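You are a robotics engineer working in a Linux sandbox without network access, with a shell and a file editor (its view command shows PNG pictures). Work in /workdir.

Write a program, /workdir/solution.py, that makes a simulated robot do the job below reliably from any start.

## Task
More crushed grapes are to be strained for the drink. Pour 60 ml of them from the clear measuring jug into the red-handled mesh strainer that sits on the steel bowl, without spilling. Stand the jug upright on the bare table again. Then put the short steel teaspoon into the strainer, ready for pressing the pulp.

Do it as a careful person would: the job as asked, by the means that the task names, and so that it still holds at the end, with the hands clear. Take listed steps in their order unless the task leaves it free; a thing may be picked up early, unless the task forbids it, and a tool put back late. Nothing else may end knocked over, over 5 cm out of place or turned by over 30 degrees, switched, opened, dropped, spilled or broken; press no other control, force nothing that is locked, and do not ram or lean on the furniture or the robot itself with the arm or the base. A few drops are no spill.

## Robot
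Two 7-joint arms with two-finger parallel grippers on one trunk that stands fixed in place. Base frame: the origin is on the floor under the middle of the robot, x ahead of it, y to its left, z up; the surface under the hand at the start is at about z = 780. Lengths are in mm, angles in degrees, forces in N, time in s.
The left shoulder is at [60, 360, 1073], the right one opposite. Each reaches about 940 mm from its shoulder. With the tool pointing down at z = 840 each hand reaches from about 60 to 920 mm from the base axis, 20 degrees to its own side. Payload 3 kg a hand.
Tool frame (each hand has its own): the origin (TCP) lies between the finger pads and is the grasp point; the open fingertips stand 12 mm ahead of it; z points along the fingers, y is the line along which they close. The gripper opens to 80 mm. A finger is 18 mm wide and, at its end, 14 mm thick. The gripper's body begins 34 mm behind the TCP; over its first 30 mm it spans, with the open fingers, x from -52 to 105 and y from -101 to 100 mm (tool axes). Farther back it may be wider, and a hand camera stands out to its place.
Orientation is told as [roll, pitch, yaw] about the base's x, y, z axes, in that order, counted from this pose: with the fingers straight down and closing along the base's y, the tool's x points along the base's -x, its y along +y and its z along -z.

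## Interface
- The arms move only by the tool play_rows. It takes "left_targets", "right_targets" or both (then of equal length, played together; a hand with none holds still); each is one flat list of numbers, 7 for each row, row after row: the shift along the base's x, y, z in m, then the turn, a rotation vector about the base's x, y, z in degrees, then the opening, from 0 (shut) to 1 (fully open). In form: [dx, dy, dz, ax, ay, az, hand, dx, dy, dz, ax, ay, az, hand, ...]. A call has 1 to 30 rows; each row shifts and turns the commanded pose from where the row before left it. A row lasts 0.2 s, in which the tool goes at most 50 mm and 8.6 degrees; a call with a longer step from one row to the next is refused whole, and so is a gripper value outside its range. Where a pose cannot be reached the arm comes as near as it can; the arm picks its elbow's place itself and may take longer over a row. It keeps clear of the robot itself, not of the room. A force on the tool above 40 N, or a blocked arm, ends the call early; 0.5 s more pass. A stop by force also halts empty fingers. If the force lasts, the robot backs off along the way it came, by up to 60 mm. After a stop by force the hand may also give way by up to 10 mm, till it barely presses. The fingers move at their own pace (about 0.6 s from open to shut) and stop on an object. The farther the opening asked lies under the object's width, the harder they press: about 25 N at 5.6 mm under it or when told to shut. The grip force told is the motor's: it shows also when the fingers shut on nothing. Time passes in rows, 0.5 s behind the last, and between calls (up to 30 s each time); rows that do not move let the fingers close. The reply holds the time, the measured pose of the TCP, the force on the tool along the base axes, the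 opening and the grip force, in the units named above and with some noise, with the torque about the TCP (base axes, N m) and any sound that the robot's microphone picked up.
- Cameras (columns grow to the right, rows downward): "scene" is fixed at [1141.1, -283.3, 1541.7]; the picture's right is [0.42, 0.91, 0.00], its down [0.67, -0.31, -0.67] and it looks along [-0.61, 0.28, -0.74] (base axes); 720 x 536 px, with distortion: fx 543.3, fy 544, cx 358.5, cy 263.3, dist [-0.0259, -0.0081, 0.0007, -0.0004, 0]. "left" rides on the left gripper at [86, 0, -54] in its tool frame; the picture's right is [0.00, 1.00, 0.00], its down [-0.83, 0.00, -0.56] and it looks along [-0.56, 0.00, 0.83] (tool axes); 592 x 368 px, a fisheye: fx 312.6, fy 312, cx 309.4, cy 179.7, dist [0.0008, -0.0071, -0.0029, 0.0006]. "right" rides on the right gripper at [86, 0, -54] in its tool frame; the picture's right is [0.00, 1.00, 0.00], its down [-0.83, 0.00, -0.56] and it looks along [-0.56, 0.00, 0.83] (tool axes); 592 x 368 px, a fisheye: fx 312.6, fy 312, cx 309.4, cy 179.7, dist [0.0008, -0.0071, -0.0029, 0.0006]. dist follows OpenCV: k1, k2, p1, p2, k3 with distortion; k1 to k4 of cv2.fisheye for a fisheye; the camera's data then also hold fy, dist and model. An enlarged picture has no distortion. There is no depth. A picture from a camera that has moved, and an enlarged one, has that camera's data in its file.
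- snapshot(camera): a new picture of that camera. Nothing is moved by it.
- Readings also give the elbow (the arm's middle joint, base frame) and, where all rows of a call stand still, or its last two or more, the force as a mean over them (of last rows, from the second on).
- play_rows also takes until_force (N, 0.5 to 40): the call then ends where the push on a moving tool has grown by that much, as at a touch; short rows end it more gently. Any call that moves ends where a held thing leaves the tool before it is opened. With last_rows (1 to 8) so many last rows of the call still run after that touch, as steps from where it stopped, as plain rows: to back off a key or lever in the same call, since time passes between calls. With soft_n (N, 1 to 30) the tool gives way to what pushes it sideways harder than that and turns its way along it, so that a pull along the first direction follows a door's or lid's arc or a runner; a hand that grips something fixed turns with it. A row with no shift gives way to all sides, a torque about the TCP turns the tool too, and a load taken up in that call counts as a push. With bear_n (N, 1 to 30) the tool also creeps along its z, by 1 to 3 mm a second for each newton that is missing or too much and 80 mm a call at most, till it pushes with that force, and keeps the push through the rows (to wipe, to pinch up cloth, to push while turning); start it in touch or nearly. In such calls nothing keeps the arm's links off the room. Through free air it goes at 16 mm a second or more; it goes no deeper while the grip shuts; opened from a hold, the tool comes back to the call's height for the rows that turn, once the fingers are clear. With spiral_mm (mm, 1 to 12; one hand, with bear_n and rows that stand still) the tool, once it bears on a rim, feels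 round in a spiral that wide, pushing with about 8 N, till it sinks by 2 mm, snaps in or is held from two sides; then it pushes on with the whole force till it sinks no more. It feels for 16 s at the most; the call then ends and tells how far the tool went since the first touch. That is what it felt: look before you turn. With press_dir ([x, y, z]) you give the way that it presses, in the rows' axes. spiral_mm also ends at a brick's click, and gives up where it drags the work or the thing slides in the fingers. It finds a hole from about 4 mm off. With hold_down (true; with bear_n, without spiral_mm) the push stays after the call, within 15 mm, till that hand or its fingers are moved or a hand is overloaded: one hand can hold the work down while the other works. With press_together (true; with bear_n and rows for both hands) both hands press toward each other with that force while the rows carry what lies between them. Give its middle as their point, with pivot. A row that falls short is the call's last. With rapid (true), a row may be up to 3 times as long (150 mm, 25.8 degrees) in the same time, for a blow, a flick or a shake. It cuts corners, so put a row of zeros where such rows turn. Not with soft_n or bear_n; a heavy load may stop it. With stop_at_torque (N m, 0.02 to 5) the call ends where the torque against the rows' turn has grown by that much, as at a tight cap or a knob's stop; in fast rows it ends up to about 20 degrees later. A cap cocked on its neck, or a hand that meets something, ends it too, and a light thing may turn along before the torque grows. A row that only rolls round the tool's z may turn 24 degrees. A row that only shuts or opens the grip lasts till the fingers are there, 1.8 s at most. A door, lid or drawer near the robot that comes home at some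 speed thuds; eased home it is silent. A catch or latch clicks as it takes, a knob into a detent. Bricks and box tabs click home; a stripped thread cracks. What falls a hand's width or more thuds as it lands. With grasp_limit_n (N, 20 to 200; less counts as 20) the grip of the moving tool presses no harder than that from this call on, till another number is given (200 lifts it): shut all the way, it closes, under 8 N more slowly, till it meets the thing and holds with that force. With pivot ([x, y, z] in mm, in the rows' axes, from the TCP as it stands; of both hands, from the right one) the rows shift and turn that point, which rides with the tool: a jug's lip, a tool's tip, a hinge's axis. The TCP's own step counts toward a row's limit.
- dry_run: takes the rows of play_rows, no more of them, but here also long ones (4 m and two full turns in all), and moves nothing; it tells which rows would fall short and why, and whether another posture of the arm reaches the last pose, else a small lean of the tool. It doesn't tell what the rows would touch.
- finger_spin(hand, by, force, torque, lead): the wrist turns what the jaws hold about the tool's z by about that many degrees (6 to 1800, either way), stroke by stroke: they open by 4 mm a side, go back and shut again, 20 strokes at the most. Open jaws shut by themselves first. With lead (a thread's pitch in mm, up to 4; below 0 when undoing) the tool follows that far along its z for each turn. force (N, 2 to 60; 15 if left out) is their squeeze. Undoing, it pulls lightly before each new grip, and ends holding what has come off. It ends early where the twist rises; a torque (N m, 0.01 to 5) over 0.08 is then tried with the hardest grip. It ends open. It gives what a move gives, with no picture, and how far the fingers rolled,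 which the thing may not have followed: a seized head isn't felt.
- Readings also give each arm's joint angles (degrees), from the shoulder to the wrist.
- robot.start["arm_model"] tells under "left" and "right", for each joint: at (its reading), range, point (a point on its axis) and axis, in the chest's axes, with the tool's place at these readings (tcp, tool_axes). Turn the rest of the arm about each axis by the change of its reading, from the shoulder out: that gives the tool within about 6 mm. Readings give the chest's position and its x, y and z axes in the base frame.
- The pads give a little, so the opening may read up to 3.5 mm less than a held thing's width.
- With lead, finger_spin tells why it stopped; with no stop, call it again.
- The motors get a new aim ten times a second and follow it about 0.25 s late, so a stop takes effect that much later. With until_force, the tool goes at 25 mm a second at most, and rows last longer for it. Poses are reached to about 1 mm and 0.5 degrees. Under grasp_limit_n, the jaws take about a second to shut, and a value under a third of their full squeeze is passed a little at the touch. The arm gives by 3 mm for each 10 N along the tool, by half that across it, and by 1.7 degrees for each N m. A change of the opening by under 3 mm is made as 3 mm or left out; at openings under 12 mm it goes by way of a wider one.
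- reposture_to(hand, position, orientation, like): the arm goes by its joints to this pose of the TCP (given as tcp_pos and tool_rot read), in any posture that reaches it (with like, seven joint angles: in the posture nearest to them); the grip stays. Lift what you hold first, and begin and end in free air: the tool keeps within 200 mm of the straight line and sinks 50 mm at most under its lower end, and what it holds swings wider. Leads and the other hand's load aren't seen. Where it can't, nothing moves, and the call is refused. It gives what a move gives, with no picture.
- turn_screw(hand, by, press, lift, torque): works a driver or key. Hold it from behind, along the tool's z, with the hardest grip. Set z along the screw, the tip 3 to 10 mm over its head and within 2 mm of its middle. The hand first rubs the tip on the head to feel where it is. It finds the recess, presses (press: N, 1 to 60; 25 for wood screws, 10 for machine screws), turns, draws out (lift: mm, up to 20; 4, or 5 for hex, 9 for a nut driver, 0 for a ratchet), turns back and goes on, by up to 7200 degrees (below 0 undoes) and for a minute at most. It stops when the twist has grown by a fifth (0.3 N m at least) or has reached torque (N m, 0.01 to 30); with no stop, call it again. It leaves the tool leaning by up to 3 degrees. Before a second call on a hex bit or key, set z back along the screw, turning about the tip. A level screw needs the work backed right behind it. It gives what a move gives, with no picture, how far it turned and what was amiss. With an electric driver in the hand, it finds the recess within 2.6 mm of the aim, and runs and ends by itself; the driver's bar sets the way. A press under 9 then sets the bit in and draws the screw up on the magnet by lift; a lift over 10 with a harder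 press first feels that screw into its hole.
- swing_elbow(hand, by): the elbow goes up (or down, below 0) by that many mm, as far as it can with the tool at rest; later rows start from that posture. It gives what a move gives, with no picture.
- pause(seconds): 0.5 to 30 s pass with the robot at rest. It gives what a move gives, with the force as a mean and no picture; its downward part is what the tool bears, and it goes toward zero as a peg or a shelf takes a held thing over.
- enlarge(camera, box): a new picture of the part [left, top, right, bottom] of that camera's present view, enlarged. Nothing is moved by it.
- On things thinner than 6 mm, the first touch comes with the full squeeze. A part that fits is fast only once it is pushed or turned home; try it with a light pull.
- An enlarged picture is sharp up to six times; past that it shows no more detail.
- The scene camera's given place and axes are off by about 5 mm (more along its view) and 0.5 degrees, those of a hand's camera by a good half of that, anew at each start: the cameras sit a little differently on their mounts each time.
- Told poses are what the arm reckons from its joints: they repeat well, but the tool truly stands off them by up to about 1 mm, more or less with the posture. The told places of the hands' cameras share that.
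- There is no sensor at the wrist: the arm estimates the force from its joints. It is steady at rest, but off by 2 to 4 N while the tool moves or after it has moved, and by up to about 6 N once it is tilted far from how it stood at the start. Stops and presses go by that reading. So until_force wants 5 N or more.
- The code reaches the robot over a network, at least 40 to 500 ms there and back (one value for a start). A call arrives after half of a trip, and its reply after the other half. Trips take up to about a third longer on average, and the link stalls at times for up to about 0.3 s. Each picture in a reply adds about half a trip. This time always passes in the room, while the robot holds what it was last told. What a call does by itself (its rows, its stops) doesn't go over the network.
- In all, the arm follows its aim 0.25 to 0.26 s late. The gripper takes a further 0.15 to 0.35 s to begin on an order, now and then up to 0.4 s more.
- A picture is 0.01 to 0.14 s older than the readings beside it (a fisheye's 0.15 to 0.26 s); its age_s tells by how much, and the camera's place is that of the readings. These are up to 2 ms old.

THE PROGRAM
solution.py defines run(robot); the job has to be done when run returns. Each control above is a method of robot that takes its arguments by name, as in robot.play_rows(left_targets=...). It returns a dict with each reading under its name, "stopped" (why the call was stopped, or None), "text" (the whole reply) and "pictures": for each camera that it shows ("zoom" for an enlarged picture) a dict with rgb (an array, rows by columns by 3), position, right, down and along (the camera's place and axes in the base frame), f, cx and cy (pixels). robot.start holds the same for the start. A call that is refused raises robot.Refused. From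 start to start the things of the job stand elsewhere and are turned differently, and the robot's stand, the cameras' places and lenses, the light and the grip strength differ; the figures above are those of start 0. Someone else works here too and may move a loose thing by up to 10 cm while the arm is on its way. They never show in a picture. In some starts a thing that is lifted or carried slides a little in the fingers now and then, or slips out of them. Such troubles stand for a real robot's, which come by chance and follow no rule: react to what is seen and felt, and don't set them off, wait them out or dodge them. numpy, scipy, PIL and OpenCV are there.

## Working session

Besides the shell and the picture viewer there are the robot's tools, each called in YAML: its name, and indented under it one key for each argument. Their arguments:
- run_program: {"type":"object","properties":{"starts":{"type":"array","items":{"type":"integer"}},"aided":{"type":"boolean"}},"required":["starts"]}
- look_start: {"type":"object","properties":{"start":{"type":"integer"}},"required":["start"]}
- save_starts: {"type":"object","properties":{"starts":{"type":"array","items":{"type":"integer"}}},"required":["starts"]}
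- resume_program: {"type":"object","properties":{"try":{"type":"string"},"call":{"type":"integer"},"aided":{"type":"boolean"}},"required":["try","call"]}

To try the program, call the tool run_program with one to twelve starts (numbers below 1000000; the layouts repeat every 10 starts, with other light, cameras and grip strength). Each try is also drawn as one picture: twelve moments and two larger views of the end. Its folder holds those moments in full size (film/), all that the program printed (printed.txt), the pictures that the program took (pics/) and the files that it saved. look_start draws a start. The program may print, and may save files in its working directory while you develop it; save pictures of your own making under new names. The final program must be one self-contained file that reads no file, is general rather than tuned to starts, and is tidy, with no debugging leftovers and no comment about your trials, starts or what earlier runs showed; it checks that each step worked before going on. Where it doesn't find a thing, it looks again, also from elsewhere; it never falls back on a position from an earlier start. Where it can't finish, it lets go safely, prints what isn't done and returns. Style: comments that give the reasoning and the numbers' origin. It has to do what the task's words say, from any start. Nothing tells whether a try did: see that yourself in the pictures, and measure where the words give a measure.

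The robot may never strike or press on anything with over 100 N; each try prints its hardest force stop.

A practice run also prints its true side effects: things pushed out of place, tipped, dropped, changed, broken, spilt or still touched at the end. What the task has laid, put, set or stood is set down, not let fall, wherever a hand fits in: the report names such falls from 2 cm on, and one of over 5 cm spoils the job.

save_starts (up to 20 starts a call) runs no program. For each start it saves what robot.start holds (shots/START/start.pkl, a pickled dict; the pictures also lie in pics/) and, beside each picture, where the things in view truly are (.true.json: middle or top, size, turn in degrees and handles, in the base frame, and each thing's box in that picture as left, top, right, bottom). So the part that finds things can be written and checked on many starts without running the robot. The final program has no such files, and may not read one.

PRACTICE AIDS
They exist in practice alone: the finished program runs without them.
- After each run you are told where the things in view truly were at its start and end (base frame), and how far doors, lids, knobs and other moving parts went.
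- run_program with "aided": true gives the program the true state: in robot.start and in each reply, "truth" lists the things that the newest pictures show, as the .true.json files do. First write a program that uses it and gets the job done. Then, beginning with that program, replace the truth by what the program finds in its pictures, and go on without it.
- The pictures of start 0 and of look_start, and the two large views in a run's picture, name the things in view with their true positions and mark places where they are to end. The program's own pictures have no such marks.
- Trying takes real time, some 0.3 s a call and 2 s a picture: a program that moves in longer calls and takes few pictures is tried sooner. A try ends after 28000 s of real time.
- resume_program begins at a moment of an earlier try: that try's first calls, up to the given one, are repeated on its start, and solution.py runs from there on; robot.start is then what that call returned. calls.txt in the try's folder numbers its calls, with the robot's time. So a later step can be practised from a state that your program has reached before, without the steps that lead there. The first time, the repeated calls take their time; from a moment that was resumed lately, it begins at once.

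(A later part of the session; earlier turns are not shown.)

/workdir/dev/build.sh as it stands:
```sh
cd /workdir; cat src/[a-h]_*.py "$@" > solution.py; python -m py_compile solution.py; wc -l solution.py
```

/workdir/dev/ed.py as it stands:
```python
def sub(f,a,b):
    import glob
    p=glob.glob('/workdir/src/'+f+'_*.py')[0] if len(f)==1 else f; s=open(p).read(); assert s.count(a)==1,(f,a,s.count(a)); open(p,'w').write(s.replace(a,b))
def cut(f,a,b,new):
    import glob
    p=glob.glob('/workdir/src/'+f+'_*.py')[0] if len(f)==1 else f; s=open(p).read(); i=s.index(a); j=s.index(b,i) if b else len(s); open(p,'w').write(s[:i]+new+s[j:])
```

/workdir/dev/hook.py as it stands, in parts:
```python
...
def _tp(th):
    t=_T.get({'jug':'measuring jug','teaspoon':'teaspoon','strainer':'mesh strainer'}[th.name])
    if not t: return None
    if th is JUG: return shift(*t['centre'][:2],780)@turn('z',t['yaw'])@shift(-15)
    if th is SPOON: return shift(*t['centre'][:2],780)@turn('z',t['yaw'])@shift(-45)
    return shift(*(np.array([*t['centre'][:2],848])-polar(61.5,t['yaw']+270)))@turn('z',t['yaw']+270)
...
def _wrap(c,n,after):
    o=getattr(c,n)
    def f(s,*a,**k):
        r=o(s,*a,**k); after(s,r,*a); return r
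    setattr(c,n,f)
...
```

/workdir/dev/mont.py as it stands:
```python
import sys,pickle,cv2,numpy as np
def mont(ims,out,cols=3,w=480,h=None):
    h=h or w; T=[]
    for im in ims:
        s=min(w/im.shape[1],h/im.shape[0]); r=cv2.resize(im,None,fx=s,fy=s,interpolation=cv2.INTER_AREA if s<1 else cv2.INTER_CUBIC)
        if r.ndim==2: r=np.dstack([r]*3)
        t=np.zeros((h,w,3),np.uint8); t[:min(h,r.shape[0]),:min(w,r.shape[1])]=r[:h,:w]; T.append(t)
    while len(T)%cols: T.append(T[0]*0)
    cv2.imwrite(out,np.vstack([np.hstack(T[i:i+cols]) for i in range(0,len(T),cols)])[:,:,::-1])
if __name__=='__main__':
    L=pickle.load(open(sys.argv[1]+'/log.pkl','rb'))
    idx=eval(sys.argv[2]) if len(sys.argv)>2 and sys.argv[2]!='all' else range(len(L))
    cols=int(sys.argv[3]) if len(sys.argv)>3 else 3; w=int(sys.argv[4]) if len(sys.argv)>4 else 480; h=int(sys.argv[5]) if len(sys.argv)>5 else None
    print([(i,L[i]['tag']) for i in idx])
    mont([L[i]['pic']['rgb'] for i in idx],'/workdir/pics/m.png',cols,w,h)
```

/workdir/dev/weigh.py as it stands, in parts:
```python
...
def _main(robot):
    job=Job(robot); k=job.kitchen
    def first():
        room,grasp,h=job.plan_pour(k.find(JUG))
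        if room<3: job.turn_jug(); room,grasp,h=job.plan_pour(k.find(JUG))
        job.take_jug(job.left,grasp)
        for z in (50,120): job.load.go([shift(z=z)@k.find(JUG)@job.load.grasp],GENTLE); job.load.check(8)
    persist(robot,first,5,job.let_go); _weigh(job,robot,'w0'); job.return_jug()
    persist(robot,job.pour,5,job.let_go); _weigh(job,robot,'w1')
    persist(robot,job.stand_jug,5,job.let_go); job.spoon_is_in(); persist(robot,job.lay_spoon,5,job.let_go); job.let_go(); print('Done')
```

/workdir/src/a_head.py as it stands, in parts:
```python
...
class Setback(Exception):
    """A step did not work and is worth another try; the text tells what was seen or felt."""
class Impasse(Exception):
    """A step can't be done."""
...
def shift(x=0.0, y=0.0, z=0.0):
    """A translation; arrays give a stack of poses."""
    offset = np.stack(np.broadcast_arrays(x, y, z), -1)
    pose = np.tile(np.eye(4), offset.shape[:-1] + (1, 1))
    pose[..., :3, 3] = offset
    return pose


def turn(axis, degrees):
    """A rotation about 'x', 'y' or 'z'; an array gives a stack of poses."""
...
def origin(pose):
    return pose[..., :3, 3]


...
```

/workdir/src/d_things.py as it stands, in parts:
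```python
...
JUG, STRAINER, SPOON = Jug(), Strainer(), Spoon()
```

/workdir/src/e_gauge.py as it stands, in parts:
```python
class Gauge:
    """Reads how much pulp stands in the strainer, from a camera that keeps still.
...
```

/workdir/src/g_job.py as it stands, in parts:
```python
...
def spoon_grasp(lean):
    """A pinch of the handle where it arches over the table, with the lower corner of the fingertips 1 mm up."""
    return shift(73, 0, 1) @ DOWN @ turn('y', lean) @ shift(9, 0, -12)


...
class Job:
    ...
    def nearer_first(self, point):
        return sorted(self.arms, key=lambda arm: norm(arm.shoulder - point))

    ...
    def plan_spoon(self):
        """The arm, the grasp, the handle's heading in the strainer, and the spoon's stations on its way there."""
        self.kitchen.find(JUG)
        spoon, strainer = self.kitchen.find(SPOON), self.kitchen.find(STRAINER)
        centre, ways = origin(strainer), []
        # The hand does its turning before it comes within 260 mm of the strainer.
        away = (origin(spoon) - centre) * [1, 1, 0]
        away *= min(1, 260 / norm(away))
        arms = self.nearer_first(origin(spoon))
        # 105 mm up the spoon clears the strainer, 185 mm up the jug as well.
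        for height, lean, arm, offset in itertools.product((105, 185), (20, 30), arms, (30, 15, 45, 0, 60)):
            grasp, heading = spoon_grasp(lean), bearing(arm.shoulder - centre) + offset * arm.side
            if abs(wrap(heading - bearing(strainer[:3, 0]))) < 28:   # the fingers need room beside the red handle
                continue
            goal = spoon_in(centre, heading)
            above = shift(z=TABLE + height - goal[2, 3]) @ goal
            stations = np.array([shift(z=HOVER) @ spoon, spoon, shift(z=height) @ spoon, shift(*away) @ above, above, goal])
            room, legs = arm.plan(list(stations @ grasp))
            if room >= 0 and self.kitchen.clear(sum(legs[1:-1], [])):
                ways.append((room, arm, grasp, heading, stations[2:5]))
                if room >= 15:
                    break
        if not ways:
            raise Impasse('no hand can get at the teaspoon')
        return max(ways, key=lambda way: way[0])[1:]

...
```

```bash
cd /workdir/dev && python - <<'E'
from ed import *
sub('g',"        arms = self.nearer_first(origin(spoon))\n","""        # Beyond 240 mm on the other side, the other arm is in the way.
        arms = [arm for arm in self.nearer_first(origin(spoon)) if (spoon @ spoon_grasp(0))[1, 3] * arm.side > -240]
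""")
sub('g',"(105, 185), (20, 30), arms","(105, 185), (20, 30, 8), arms")
sub('g',"raise Impasse('no hand can get at the teaspoon')","raise Setback('no hand can get at the teaspoon')")
E
sed -i 's/ job.spoon_is_in();//; s/,5,job.let_go/,8,job.let_go/g' weigh.py; cat > faults.py <<'E'

_done=set()
def _once(k):
    if k in _done: return False
    _done.add(k); print('FAULT',k); return True
def _before(c,n,fn):
    o=getattr(c,n)
    def f(s,*a,**k):
        fn(s,*a); return o(s,*a,**k)
    setattr(c,n,f)
def _bump(th,x,y,yaw=0): K=_J[0].kitchen.places; K[th]=shift(x,y)@K[th]@turn('z',yaw)
def _on(): return _tp(STRAINER)[1,3]>20
_before(Job,'take_jug',lambda s,*a:_on() and _once('jug') and _bump(JUG,40,70,20))
_wrap(Kitchen,'confirm',lambda s,r,th,*a:th is STRAINER and _on() and _once('strainer') and _bump(STRAINER,-30,50))
_before(Job,'take_spoon',lambda s,*a:_on() and _once('spoon') and _bump(SPOON,50,60,20))
_wrap(HeldSpoon,'track',lambda s,r:_on() and _once('strainer2') and _bump(STRAINER,-60,-50))
_rd=Gauge.read; _n=[0]
def _read(s,v):
    r=_rd(s,v)
    if _on() and r and r>55 and _n[0]<2: _n[0]+=1; return None
    return r
Gauge.read=_read
E
cd ..; bash dev/build.sh dev/hook.py dev/weigh.py dev/faults.py
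```

```text
1189 solution.py
```

run_program:
  starts: [130,132,149]
  aided: true

```text
start 130: the program ran to its end; ended at 338 s after 185 calls; force stops 0; side effects: none; picture: runs/021_start130/film.png
truly, at the start (base frame, mm): measuring jug middle [516.0, 4.0, 852.0], turned -24.0 degrees; mesh strainer middle [793.0, 21.0, 830.0], turned -112.0 degrees; dark wooden table top [870.0, 0.0, 780.0], turned -90.0 degrees; teaspoon middle [565.0, -220.0, 784.0], turned 11.0 degrees; ice cube middle [714.0, -339.0, 792.0], turned -104.0 degrees; black grape middle [724.0, 340.0, 791.0], turned -83.0 degrees; ice cube middle [703.0, -367.0, 792.0], turned 148.0 degrees; black grape middle [715.0, 364.0, 790.0], turned -174.0 degrees; ice cube middle [740.0, -317.0, 792.0], turned 102.0 degrees; black grape middle [756.0, 335.0, 791.0], turned 39.0 degrees; black grape middle [710.0, 391.0, 791.0], turned 67.0 degrees; ice cube middle [716.0, -402.0, 792.0], turned 147.0 degrees; ice dish middle [745.0, -365.0, 798.0], turned -90.0 degrees; ice cube middle [756.0, -346.0, 792.0], turned 146.0 degrees; ice cube middle [745.0, -378.0, 792.0], turned 132.0 degrees; black grape middle [757.0, 368.0, 791.0], turned 119.0 degrees
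truly, at the end (base frame, mm): measuring jug middle [519.0, -1.0, 852.0], turned -24.0 degrees; mesh strainer middle [792.0, 21.0, 830.0], turned -112.0 degrees; teaspoon middle [811.0, -6.0, 841.0], turned -170.0 degrees
truly, parts that move: right table drawer slides from 0 (shut) to 320 (open) mm: 0 at the start, 0 to 0 on the way, 0 at the end; left table drawer slides from 0 (shut) to 320 (open) mm: 0 at the start, 0 to 0 on the way, 0 at the end; kitchen scale tare button slides from 0 (shut) to 2 (open) mm: -0 at the start, -0 to -0 on the way, -0 at the end

start 132: the program ran to its end; ended at 188 s after 75 calls; force stops 0; side effects: spilled 25 ml or g; measuring jug was dropped, not set down; something was spilt; picture: runs/021_start132/film.png
truly, at the start (base frame, mm): measuring jug middle [473.0, 144.0, 852.0], turned -142.0 degrees; mesh strainer middle [743.0, 71.0, 830.0], turned -112.0 degrees; dark wooden table top [820.0, 50.0, 780.0], turned -90.0 degrees; teaspoon middle [384.0, -347.0, 784.0], turned -109.0 degrees; ice cube middle [664.0, -288.0, 792.0], turned -104.0 degrees; ice cube middle [690.0, -267.0, 792.0], turned 102.0 degrees; ice cube middle [653.0, -317.0, 792.0], turned 148.0 degrees; ice cube middle [706.0, -296.0, 792.0], turned 146.0 degrees; ice dish middle [695.0, -315.0, 798.0], turned -90.0 degrees; ice cube middle [695.0, -328.0, 792.0], turned 132.0 degrees; black grape middle [674.0, 390.0, 791.0], turned -83.0 degrees; ice cube middle [666.0, -352.0, 792.0], turned 147.0 degrees; ice cube middle [740.0, -301.0, 792.0], turned 3.0 degrees; ribbed glass middle [840.0, -285.0, 838.0], turned -90.0 degrees; black grape middle [665.0, 414.0, 790.0], turned -174.0 degrees; ice cube middle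 [701.0, -361.0, 792.0], turned -140.0 degrees
truly, at the end (base frame, mm): mesh strainer middle [743.0, 71.0, 830.0], turned -112.0 degrees; dark wooden table top [820.0, 50.0, 780.0], turned -90.0 degrees; teaspoon middle [384.0, -347.0, 784.0], turned -109.0 degrees; ice cube middle [653.0, -317.0, 792.0], turned 148.0 degrees; ice cube middle [664.0, -288.0, 792.0], turned -104.0 degrees; ice cube middle [690.0, -267.0, 792.0], turned 102.0 degrees; ice cube middle [666.0, -352.0, 792.0], turned 147.0 degrees; ice dish middle [695.0, -315.0, 798.0], turned -90.0 degrees; ice cube middle [695.0, -328.0, 792.0], turned 132.0 degrees; ice cube middle [706.0, -296.0, 792.0], turned 146.0 degrees; right table drawer middle [557.0, -260.0, 679.0], slid to 0.0 (shut 0.0, open 320.0)
truly, parts that move: left table drawer slides from 0 (shut) to 320 (open) mm: 0 at the start, 0 to 0 on the way, 0 at the end; right table drawer slides from 0 (shut) to 320 (open) mm: 0 at the start, 0 to 0 on the way, 0 at the end

start 149: the program ran to its end; ended at 943 s after 498 calls; force stops 0; side effects: none; picture: runs/021_start149/film.png
truly, at the start (base frame, mm): measuring jug middle [452.0, 318.0, 852.0], turned 50.0 degrees; mesh strainer middle [743.0, 71.0, 830.0], turned -112.0 degrees; teaspoon middle [450.0, -279.0, 784.0], turned 167.0 degrees; black grape middle [674.0, 390.0, 791.0], turned -83.0 degrees; black grape middle [665.0, 414.0, 790.0], turned -174.0 degrees; black grape middle [660.0, 441.0, 791.0], turned 67.0 degrees; black grape middle [706.0, 385.0, 791.0], turned 39.0 degrees; black grape middle [707.0, 418.0, 791.0], turned 119.0 degrees; grape dish middle [710.0, 425.0, 798.0], turned -90.0 degrees; black grape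 middle [678.0, 457.0, 790.0], turned 144.0 degrees; black grape middle [705.0, 445.0, 790.0], turned -19.0 degrees; black grape middle [744.0, 381.0, 791.0], turned -145.0 degrees; black grape middle [736.0, 403.0, 790.0], turned -62.0 degrees; black grape middle [730.0, 431.0, 791.0], turned -44.0 degrees; black grape middle [700.0, 471.0, 790.0], turned 12.0 degrees; black grape middle [757.0, 419.0, 790.0], turned 50.0 degrees
truly, at the end (base frame, mm): measuring jug middle [488.0, 365.0, 852.0], turned 31.0 degrees; mesh strainer middle [742.0, 71.0, 830.0], turned -112.0 degrees; teaspoon middle [768.0, 42.0, 841.0], turned -165.0 degrees; ribbed glass middle [550.0, 770.0, 1388.0], turned -90.0 degrees
truly, parts that move: left table drawer slides from 0 (shut) to 320 (open) mm: 0 at the start, 0 to 0 on the way, 0 at the end; kitchen scale tare button slides from 0 (shut) to 2 (open) mm: -0 at the start, -0 to -0 on the way, -0 at the end; right table drawer slides from 0 (shut) to 320 (open) mm: 0 at the start, 0 to 0 on the way, 0 at the end; blender speed dial turns from 0 (shut) to 120 (open) degrees: 0 at the start, 0 to 0 on the way, 0 at the end
```

```bash
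cd /workdir; python dev/cp.py 021 | grep -v '^ *$'; cd dev;  python - <<'E'
from lib import *
fs=sorted(glob.glob('/workdir/runs/021_*/w?.png')); print([f[18:] for f in fs])
mont([cv2.imread(f)[::-1,::-1,::-1] for f in fs],'/workdir/pics/m.png',4,200)
E
```

```text
== 021_start130 | 4 fit 3:Sr.68 4:Jr.72 5:Tr.59[-7,0,0] 6:Tl.80[0,8,0] | 4 plan_pour room 8 z 117 heading 85 | 20 fit 7:Jl.76 8:Jl.65 | 55 match .87[4,15,0] .87[4,15,0] | 59 stop z929.6 | 80 bare [0. 0. 0.] | 93 match .88[4,19,1] .89[3,19,1] | 97 stop z917.7 z918.1 | 108 plan_pour room 8 z 117 heading 75 | 111 fit 21:Jl.73 22:Jl.65 26:Sr.85 28:Sr.87 29:Sr.44[-1,-1,-164] | 150 gauge [848.9 -2.7 850. ] | 149 level 60°30 60°30 60°30 80°30 82°30 84°33 86°42 86°48 86°52 86°58 86°61 86°67 86°70 86°73 87°76 87°79 88°83 88°85 89°88 69°90 69°90 69°90 
  Poured 60 ml.
 | 222 stop z916.0 | 244 bare [0. 0. 0.] | 256 match .86[0,22,2] .89[3,16,1] | 261 stop z913.7 z913.7 | 275 fit 76:Jl.68 | 275 plan_spoon right -171 | 286 fit 77:Tr.86 78:Tr.71 | 295 stop z794.3 | 311 spoon slide [-0.1 0. 0. ] 6.5 | 311 fit 80:Sl.83[7,-8,5] 81:Ss.75[-8,-5,3] | 333 neck 81 scene 0.80 
  Done
 | 338 real 1340 pics 82
== 021_start132 | 4 fit 3:Sl.65[10,-5,3] 4:Jl.63 5:Tr.69 | 4 plan_pour room 8 z 117 heading 87 
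  FAULT jug
 | 19 fit 6:Jl.16[-97,-22,-139] 
  Setback: the jug is not where it was.
 | 34 fit 10:Jl.63 | 34 plan_pour room 8 z 117 heading 87 | 45 fit 11:Jl.76 12:Jl.61 | 67 stop z1018.4 #67 stop go.go stopped in row 8 (left hand): the held thing left the tool; the comman [431.1,144.9,1018.4] [2.1,0.7,0.6] 0.0 
  Setback: the left hand did not get to its place (stopped in row 8 (left hand): the held thing left the tool; the commanded pose is now the measured one).
 | 82 fit 18:Jl.19[250,-19,98] 19:Jr.18[251,-6,137] 20:Js.16[252,-46,84] 21:Jr.12[846,191,-53] 22:Jl.04[855,200,-102] 23:Js.12[898,188,-97] 24:Jl.20[563,-99,-7] 25:Jr.18[544,-109,-59] 26:Js.14[543,-120,67] 30:Jl.19[256,-9,-107] 31:Jr.13[274,-24,123] 32:Js.16[243,-2,-46] 33:Jl.20[568,-139,49] 34:Jr.20[526,-145,104] 35:Js.14[548,-123,72] 36:Jr.20[850,207,-3] 37:Jl.15[807,211,-1] 38:Js.13[815,195,171] 42:Jl.15[243,-3,45] 43:Jr.03[238,2,-75] 44:Js.16[252,7,-52] 45:Jl.24[513,-52,66] 46:Jr.19[500,-21,63] 47:Js.16[515,-27,-35] 48:Jl.26[545,-121,148] 49:Jr.22[552,-125,64] 50:Js.15[541,-120,69] 
  Traceback (most recent call last):
  File "solution.py",line 1143,in run
  try: _main(_R(robot))
  File "solution.py",line 1165,in _main
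  persist(robot,first,8,job.let_go); _weigh(job,robot,'w0'); job.return_jug()
  File "solution.py",line 1066,in persist
  return step()
  File "solution.py",line 1161,in first
  room,grasp,h=job.plan_pour(k.find(JUG))
  File "solution.py",line 621,in find
  raise Impasse(f'the {thing.name} is nowhere to be seen')
  <run_path>.Impasse: the jug is nowhere to be seen
 | 157 real 617 pics 51
== 021_start149 | 4 fit 3:Sl.68 4:Jl.51 5:Tr.65[9,0,1] | 4 plan_pour room 8 z 117 heading 87 
  FAULT jug
 | 19 fit 6:Jl.18[68,-24,-36] 
  Setback: the jug is not where it was.
 | 38 fit 10:Jl.51 | 38 plan_pour room 8 z 117 heading 77 | 49 fit 11:Jl.87 12:Jl.74 | 81 stop z917.7 | 100 bare [0. 0. 0.] | 113 stop z900.5 z900.6 | 122 plan_pour room 8 z 117 heading 77 | 125 fit 25:Jl.89 26:Jl.75 30:Sr.82[5,10,-2] 
  FAULT strainer
 | 164 fit 32:Sr.42[23,-11,4] 
  Setback: the strainer has moved.
 | 170 bare [0. 0. 0.] | 183 stop z901.6 z901.4 | 201 plan_pour room 8 z 117 heading 78 | 208 fit 38:Jl.88 39:Jl.77 | 232 match .87[-2,9,2] 
  Setback: the jug has slid in the fingers.
 | 233 match .86[-2,9,3] .87[-2,8,2] | 237 stop z902.7 z901.8 | 254 plan_pour room 8 z 117 heading 78 | 262 fit 45:Jl.88 46:Jl.77 | 285 match .84[-3,10,3] 
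  Setback: the jug has slid in the fingers.
 | 287 match .83[-2,10,3] .82[-3,11,4] | 295 stop z903.4 z903.2 | 309 plan_pour room 8 z 117 heading 78 | 316 fit 52:Jl.86 53:Jl.78 | 340 match .84[0,27,5] 
  Setback: the jug has slid in the fingers.
 | 342 match .81[0,27,5] .82[-1,27,5] | 346 stop z918.0 z917.6 | 363 plan_pour room 8 z 117 heading 78 | 370 fit 59:Jl.88 60:Jl.79 64:Sr.82[4,10,-2] 
  Setback: the strainer has moved.
 | 401 stop z898.8 z897.9 | 418 plan_pour room 8 z 117 heading 76 | 425 fit 67:Jl.91 68:Jl.78 72:Sr.82[5,9,-2] | 456 match .70[-5,12,4] | 463 fit 74:Sr.76[7,4,-1] 75:Sr.47[5,0,-159] | 463 gauge [793.1 48. 852. ] | 462 level 60°28 | 463 match .68[-4,11,3] | 471 level 64°28 | 471 match .67[-4,10,3] | 473 level 68°28 | 473 match .67[-4,11,3] | 474 level 72°28 | 475 match .68[-4,11,3] | 476 level 76°28 | 476 match .69[-4,10,3] | 477 level 78°26 | 478 match .68[-4,11,3] | 479 level 80°27 | 479 match .68[-4,9,3] | 480 level 82°28 | 481 match .66[-5,11,3] | 482 level 84°27 | 482 match .66[-5,11,3] | 483 level 86°34 86°45 86°52 86°57 86°58 
  Setback: the level in the strainer does not show.
 | 492 bare [0. 0. 0.] | 492 match .71[-4,9,3] .88[-5,10,3] .88[-4,10,3] | 508 stop z902.8 z903.1 | 522 plan_pour room 8 z 117 heading 77 | 528 fit 106:Jl.91 107:Jl.76 111:Sr.82[4,10,-2] | 558 match .65[-2,9,3] | 564 fit 113:Sr.81 114:Sr.43[6,3,-159] | 564 gauge [791.6 46.8 851.8] | 564 level 60°65 | 564 match .69[-3,9,4] | 573 level 64°65 | 573 match .68[-2,8,3] | 574 level 68°65 | 575 match .70[-3,9,4] | 576 level 72°65 | 576 match .70[-2,9,4] | 577 level 76°63 | 578 match .70[-3,9,4] | 579 level 77°63 | 579 match .70[-3,8,4] | 580 level 78°61 | 581 match .62[-2,9,4] | 582 level 79°64 | 582 match .62[-3,9,4] | 583 level 80°65 | 584 match .66[-3,8,4] | 585 level 81°64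 | 585 match .63[-3,9,5] | 586 level 82°64 | 586 match .62[-3,11,5] | 588 level 83°64 | 588 match .67[-3,9,3] | 589 level 84°65 | 589 match .65[-3,10,4] | 590 level 85°65 | 591 match .69[-3,9,3] | 592 level 86°65 | 592 match .68[-3,9,4] | 593 level 87°65 | 594 match .67[-3,9,3] | 595 level 88°64 | 595 match .64[-3,9,3] | 596 level 89°65 | 597 match .67[-4,9,3] | 598 level 90°65 | 598 match .64[-3,9,4] | 599 level 92°79 71°88 71°88 71°88 | 602 match .63[-1,8,3] 
  Poured 59 ml.
 | 618 match .63[-4,10,1] .59[-5,12,2] | 622 stop z921.8 | 639 match .79[-10,-4,3] | 641 bare [0. 0. 0.] | 653 stop z900.3 z900.3 | 666 fit 167:Jl.71 | 666 plan_spoon right -166 
  FAULT spoon
 | 678 fit 168:Tr.05[-55,-50,-111] 
  Setback: the teaspoon is not where it was.
 | 692 fit 172:Tr.66[9,-1,1] | 692 plan_spoon right -166 | 706 fit 173:Tr.72 174:Tr.81 | 715 stop z795.1 
  Setback: the teaspoon is not in the fingers.
 | 734 fit 175:Ss.82[-7,-9,3] | 734 neck 175 scene 0.07 | 740 fit 176:Sl.59 | 740 neck 176 left 0.11 | 750 fit 180:Tr.65[9,1,1] | 750 plan_spoon right -166 | 764 fit 181:Tr.71 182:Tr.78 | 772 stop z795.2 | 783 spoon slide [-2.3 0. 0. ] 6.0 
  FAULT strainer2
 | 783 fit 184:Sl.26[16,49,-16] 185:Ss.29[26,34,-12] 
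  Setback: the strainer is not where it was.
 | 794 stop z797.4 | 813 fit 189:Sl.66 190:Ss.82[-7,-9,3] | 820 neck 190 scene 0.10 | 827 fit 191:Sl.56 | 827 neck 191 left 0.12 | 827 plan_spoon right -166 | 840 fit 192:Tr.75 193:Tr.82 | 848 stop z794.7 z907.6 #857 stop lay_spoon.go.go stopped in row 4 (right hand): the held thing left the tool; the comma [484.4,-221.9,907.6] [0.0,0.1,0.6] 0.0 
  Setback: the right hand did not get to its place (stopped in row 4 (right hand): the held thing left the tool; the commanded pose is now the measured one).
 | 870 fit 194:Ss.82[-7,-9,3] | 870 neck 194 scene 0.10 | 876 fit 195:Sl.57 | 876 neck 195 left 0.07 | 886 fit 199:Tr.70 | 886 plan_spoon right -166 | 900 fit 200:Tr.71 201:Tr.80 | 908 stop z794.6 | 920 spoon slide [-3.7 0. 0. ] 6.0 | 920 fit 203:Sl.82 204:Ss.78[-7,-9,3] | 938 neck 204 scene 0.72 
  Done
 | 943 real 2610 pics 205
['start130/w0.png', 'start130/w1.png', 'start149/w0.png', 'start149/w1.png']
```

View /workdir/pics/m.png

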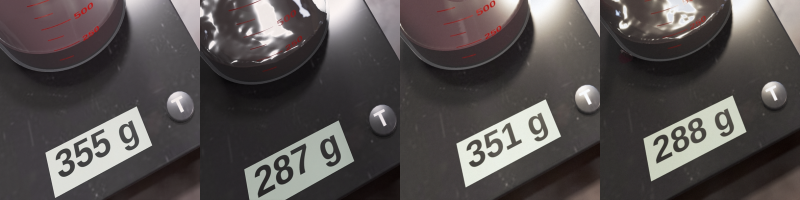

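View /workdir/runs/021_start132/film.png

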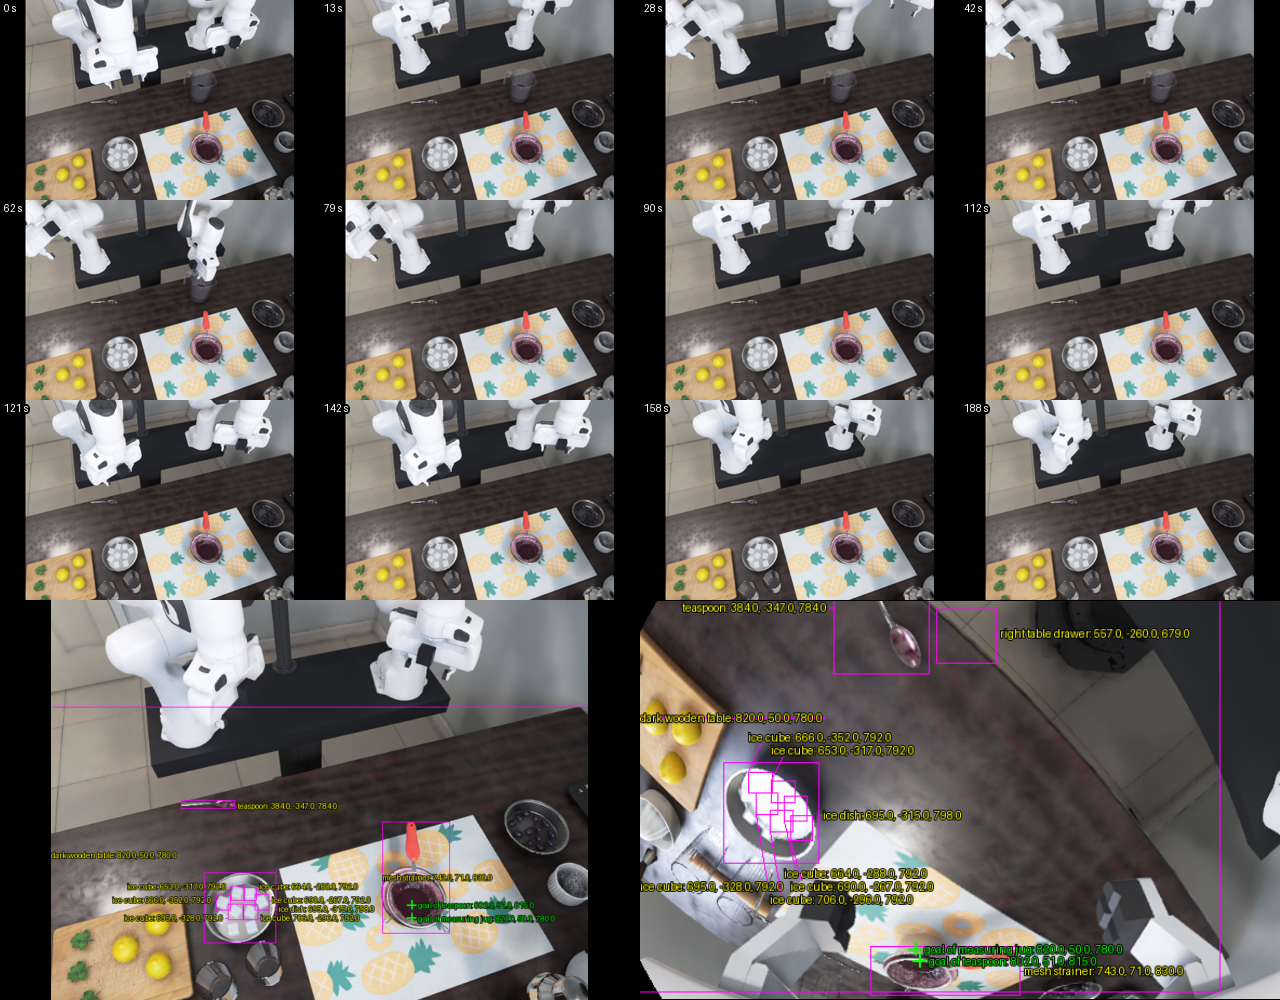

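```bash
cd /workdir && ls && wc -l src/*.py && cat src/a_head.py src/b_arm.py
```

```text
__pycache__
dev
pics
runs
shots
solution.py
src
start0
   96 src/a_head.py
  146 src/b_arm.py
  103 src/c_view.py
  160 src/d_things.py
   49 src/e_gauge.py
  110 src/f_kitchen.py
  394 src/g_job.py
   29 src/h_run.py
 1087 total
"""Pour 60 ml of crushed grapes from the jug into the strainer, stand the jug
on the bare table and lay the teaspoon into the strainer.

Things are found by fitting their outlines to the pictures. One hand pours
while the camera of the other reads the level of the pulp in the strainer.
Lengths are in mm, angles in degrees; a pose is a 4 x 4 matrix.
"""
import itertools

import cv2
import numpy as np
from numpy.linalg import inv, norm
from scipy.ndimage import gaussian_filter1d
from scipy.spatial.transform import Rotation

AMOUNT = 60.0      # ml, from the task
TABLE = 780.0      # height of the table, from the robot's description
UP = np.array([0.0, 0.0, 1.0])
DOWN = np.diag([-1.0, 1.0, -1.0, 1.0])   # the tool at roll = pitch = yaw = 0


class Setback(Exception):
    """A step did not work and is worth another try; the text tells what was seen or felt."""


class Impasse(Exception):
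    """A step can't be done."""


# ------------------------------------------------------------------ poses

def shift(x=0.0, y=0.0, z=0.0):
    """A translation; arrays give a stack of poses."""
    offset = np.stack(np.broadcast_arrays(x, y, z), -1)
    pose = np.tile(np.eye(4), offset.shape[:-1] + (1, 1))
    pose[..., :3, 3] = offset
    return pose


def turn(axis, degrees):
    """A rotation about 'x', 'y' or 'z'; an array gives a stack of poses."""
    angle = np.radians(degrees)
    i, j = {'x': (1, 2), 'y': (2, 0), 'z': (0, 1)}[axis]
    pose = np.tile(np.eye(4), np.shape(angle) + (1, 1))
    pose[..., i, i] = pose[..., j, j] = np.cos(angle)
    pose[..., j, i], pose[..., i, j] = np.sin(angle), -np.sin(angle)
    return pose


def compose(position, rotation):
    pose = shift(*position)
    pose[:3, :3] = rotation.as_matrix()
    return pose


def origin(pose):
    return pose[..., :3, 3]


def carry(pose, points):
    """Points (n, 3) of a thing's own frame, in the frame that holds the pose(s)."""
    return points @ np.swapaxes(pose[..., :3, :3], -1, -2) + pose[..., None, :3, 3]


def unit(vectors):
    return vectors / np.maximum(norm(vectors, axis=-1, keepdims=True), 1e-9)


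def bearing(vector):
    return np.degrees(np.arctan2(vector[1], vector[0]))


def wrap(degrees):
    return (degrees + 180) % 360 - 180


def polar(radius, degrees, height=0.0):
    angle = np.radians(degrees)
    return np.stack(np.broadcast_arrays(radius * np.cos(angle), radius * np.sin(angle), height), -1)


def difference(a, b):
    """The shift and the rotation vector (base axes) that lead from pose a to pose b."""
    return origin(b) - origin(a), Rotation.from_matrix(b[:3, :3] @ a[:3, :3].T).as_rotvec(degrees=True)


def line(a, b, mm, degrees, yaw=0.0):
    """Poses from a to b in even steps; on the way the tool swings by yaw about the vertical."""
    move, rest = origin(b) - origin(a), difference(a, turn('z', -yaw) @ b)[1]
    count = max(1, int(np.ceil(max(norm(move) / mm, (norm(rest) + abs(yaw)) / degrees))))
    first = Rotation.from_matrix(a[:3, :3])
    return [compose(origin(a) + t * move, Rotation.from_rotvec(t * yaw * UP, degrees=True)
                    * Rotation.from_rotvec(t * rest, degrees=True) * first)
            for t in np.arange(1, count + 1) / count]


# ------------------------------------------------------------------- arms

# Step per row (mm, degrees); the robot allows 50 and 8.6.
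BRISK, LADEN, GENTLE, FEELING = (40, 8), (22, 7), (10, 3), (1.5, 1)
CLEAR_HEIGHT = TABLE + 220   # the jug, 145 mm, is the tallest thing near the work
AMPLE_ROOM = 25    # degrees to the nearest joint limit
# The hand camera in the tool frame: it looks 34.3 degrees across the fingers.
HAND_CAMERA = shift(86, 0, -54) @ turn('y', -34.3)


def viewpoint(target, distance, heading, elevation):
    """The tool pose from which the hand camera looks down at the target along heading."""
    return (shift(*target) @ turn('z', heading) @ turn('y', elevation - 90) @ DOWN
            @ shift(z=-distance) @ inv(HAND_CAMERA))


class Arm:
    """One arm with its gripper. Its kinematic model serves to choose between grasps and ways."""

    def __init__(self, robot, name, readings):
        self.robot, self.name, self.readings = robot, name, readings
        self.side = 1 if name == 'left' else -1
        self.opening = 80.0
        model = robot.start['arm_model'][name]
        chest = compose(robot.start['chest position'], Rotation.from_matrix(robot.start['chest axes']).inv())
        self.zero = np.radians(model['at'])
        # At the end of the last joint's range the robot swings its elbow, which yields 20 degrees more.
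        self.low, self.high = np.radians(model['range'] + np.outer(np.eye(7)[6], [-20, 20])).T
        self.points = carry(chest, np.array(model['point']))
        self.axes = unit(np.array(model['axis'])) @ chest[:3, :3].T
        self.tool = chest @ compose(model['tcp'], Rotation.from_matrix(model['tool_axes']).inv())
        self.shoulder = self.points[0]

    @property
    def pose(self):
        angles = Rotation.from_euler('xyz', self.readings[self.name + '_tool_rot'], degrees=True)
        return compose(self.readings[self.name + '_tcp_pos'], angles) @ DOWN

    @property
    def width(self):
        return self.readings[self.name + '_gripper_width']

    def _forward(self, joints):
        """The tool's pose and Jacobian; 400 mm, about a link's length, count as one radian."""
        chain, axes, points = np.eye(4), [], []
        turns = Rotation.from_rotvec(self.axes * (joints - self.zero)[:, None]).as_matrix()
        for axis, point, rotation in zip(self.axes, self.points, turns):
            axes.append(chain[:3, :3] @ axis)
            points.append(chain[:3, :3] @ point + origin(chain))
            chain[:3, :3] = chain[:3, :3] @ rotation
            chain[:3, 3] = points[-1] - chain[:3, :3] @ point
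        tool = chain @ self.tool
        return tool, np.hstack([np.cross(axes, origin(tool) - points) / 400, axes]).T

    def _follow(self, joints, path):
        """Damped least squares along a path: the least room left to a joint limit, and the last posture."""
        room = 180.0
        for goal in path:
            for k in range(8):
                tool, jacobian = self._forward(joints)
                move, rotation = difference(tool, goal)
                solve = jacobian.T @ inv(jacobian @ jacobian.T + 1e-3 * np.eye(6))
                # The spare joint backs away from the limits, as the robot's own choice of elbow does.
                ease = -0.3 * (k < 4) * ((2 * joints - self.low - self.high) / (self.high - self.low)) ** 5
                step = ease + solve @ (np.r_[move / 400, np.radians(rotation)] - jacobian @ ease)
                joints = np.clip(joints + np.clip(step, -0.3, 0.3), self.low, self.high)
            if norm(move) > 2 or norm(rotation) > 1:
                return -1.0, joints
            room = min(room, np.degrees(np.minimum(joints - self.low, self.high - joints).min()))
        return room, joints

    def plan(self, goals, start=None, joints=None):
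        """The room to the joint limits on the way through the goals (below 0: out of reach), and the legs of that way.

        The wrist turns less than a full circle, so the long way round is tried where the short one is tight.
        """
        if not goals:
            return 180.0, []
        if start is None:
            start, joints = self.pose, np.radians(self.readings[self.name + '_joint angles'])
        change = goals[0][:3, :3] @ start[:3, :3].T
        short = np.degrees(np.arctan2(change[1, 0] - change[0, 1], change[0, 0] + change[1, 1]))
        ways = []
        for yaw in (short, short - np.copysign(360, short)):
            leg = line(start, goals[0], 80, 20, yaw)
            room, after = self._follow(joints, leg)
            later_room, legs = self.plan(goals[1:], goals[0], after)
            ways.append((min(room, later_room), [leg] + legs))
            if ways[0][0] >= AMPLE_ROOM or abs(short) < 20:
                break
        return ways[-1] if ways[-1][0] > ways[0][0] + 2 else ways[0]

    def play(self, path, speed, **options):
        """Run through the poses and return why that was stopped, if it was.

        The rows start from the measured pose, which also makes up for any sag under a load.
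        """
        poses = [self.pose]
        for goal in path:
            poses += line(poses[-1], goal, *speed)
        steps = [difference(a, b) for a, b in zip(poses, poses[1:])]
        rows = np.array([[*move / 1000, *rotation, self.opening / 80] for move, rotation in steps])
        for part in np.array_split(rows, -(-len(rows) // 30)):
            reply = self.robot.play_rows(**{self.name + '_targets': part.ravel().tolist()}, **options)
            self.readings.update(reply)
            if reply['stopped']:
                return reply['stopped']
        return None

    def go(self, path, speed=BRISK):
        """Run through the poses, and make sure that the hand is at the last one; near a joint's limit it lags."""
        for part in (path, path[-1:], path[-1:]):
            stopped = self.play(part, speed)
            mm, degrees = map(norm, difference(self.pose, path[-1]))
            if stopped or mm > 40 or degrees > 30:
                break
            if mm < 6 and degrees < 3:
                return
        raise Setback(f'the {self.name} hand did not get to its place ({stopped or "out of reach"})')

    def move(self, *goals, speed=BRISK):
        self.go(sum(self.plan(goals)[1], []), speed)

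    def rise(self):
        """Go straight up till the empty hand is clear of all that stands on the table."""
        missing = CLEAR_HEIGHT - self.pose[2, 3]
        if missing > 5:
            self.go([shift(z=missing) @ self.pose], LADEN)

    def stand_by(self, target):
        """Wait high up and out to the side, out of the other arm's way, with the camera on the target."""
        self.rise()
        self.opening = 80.0
        sight = target - (self.shoulder + [300, 130 * self.side, 150])
        self.move(viewpoint(target, norm(sight), bearing(sight), np.degrees(np.arcsin(-unit(sight)[2]))))

    def feel(self, goal):
        """Creep toward the goal; true if something was met. 6 N is just above the force reading's error."""
        return self.play([goal], FEELING, until_force=6) is not None

    def grip(self, opening):
        """Open or shut, and wait 1.4 s: the fingers take up to 0.75 s to begin and 0.6 s to travel."""
        self.opening = opening
        self.play([self.pose] * 5, GENTLE)
```

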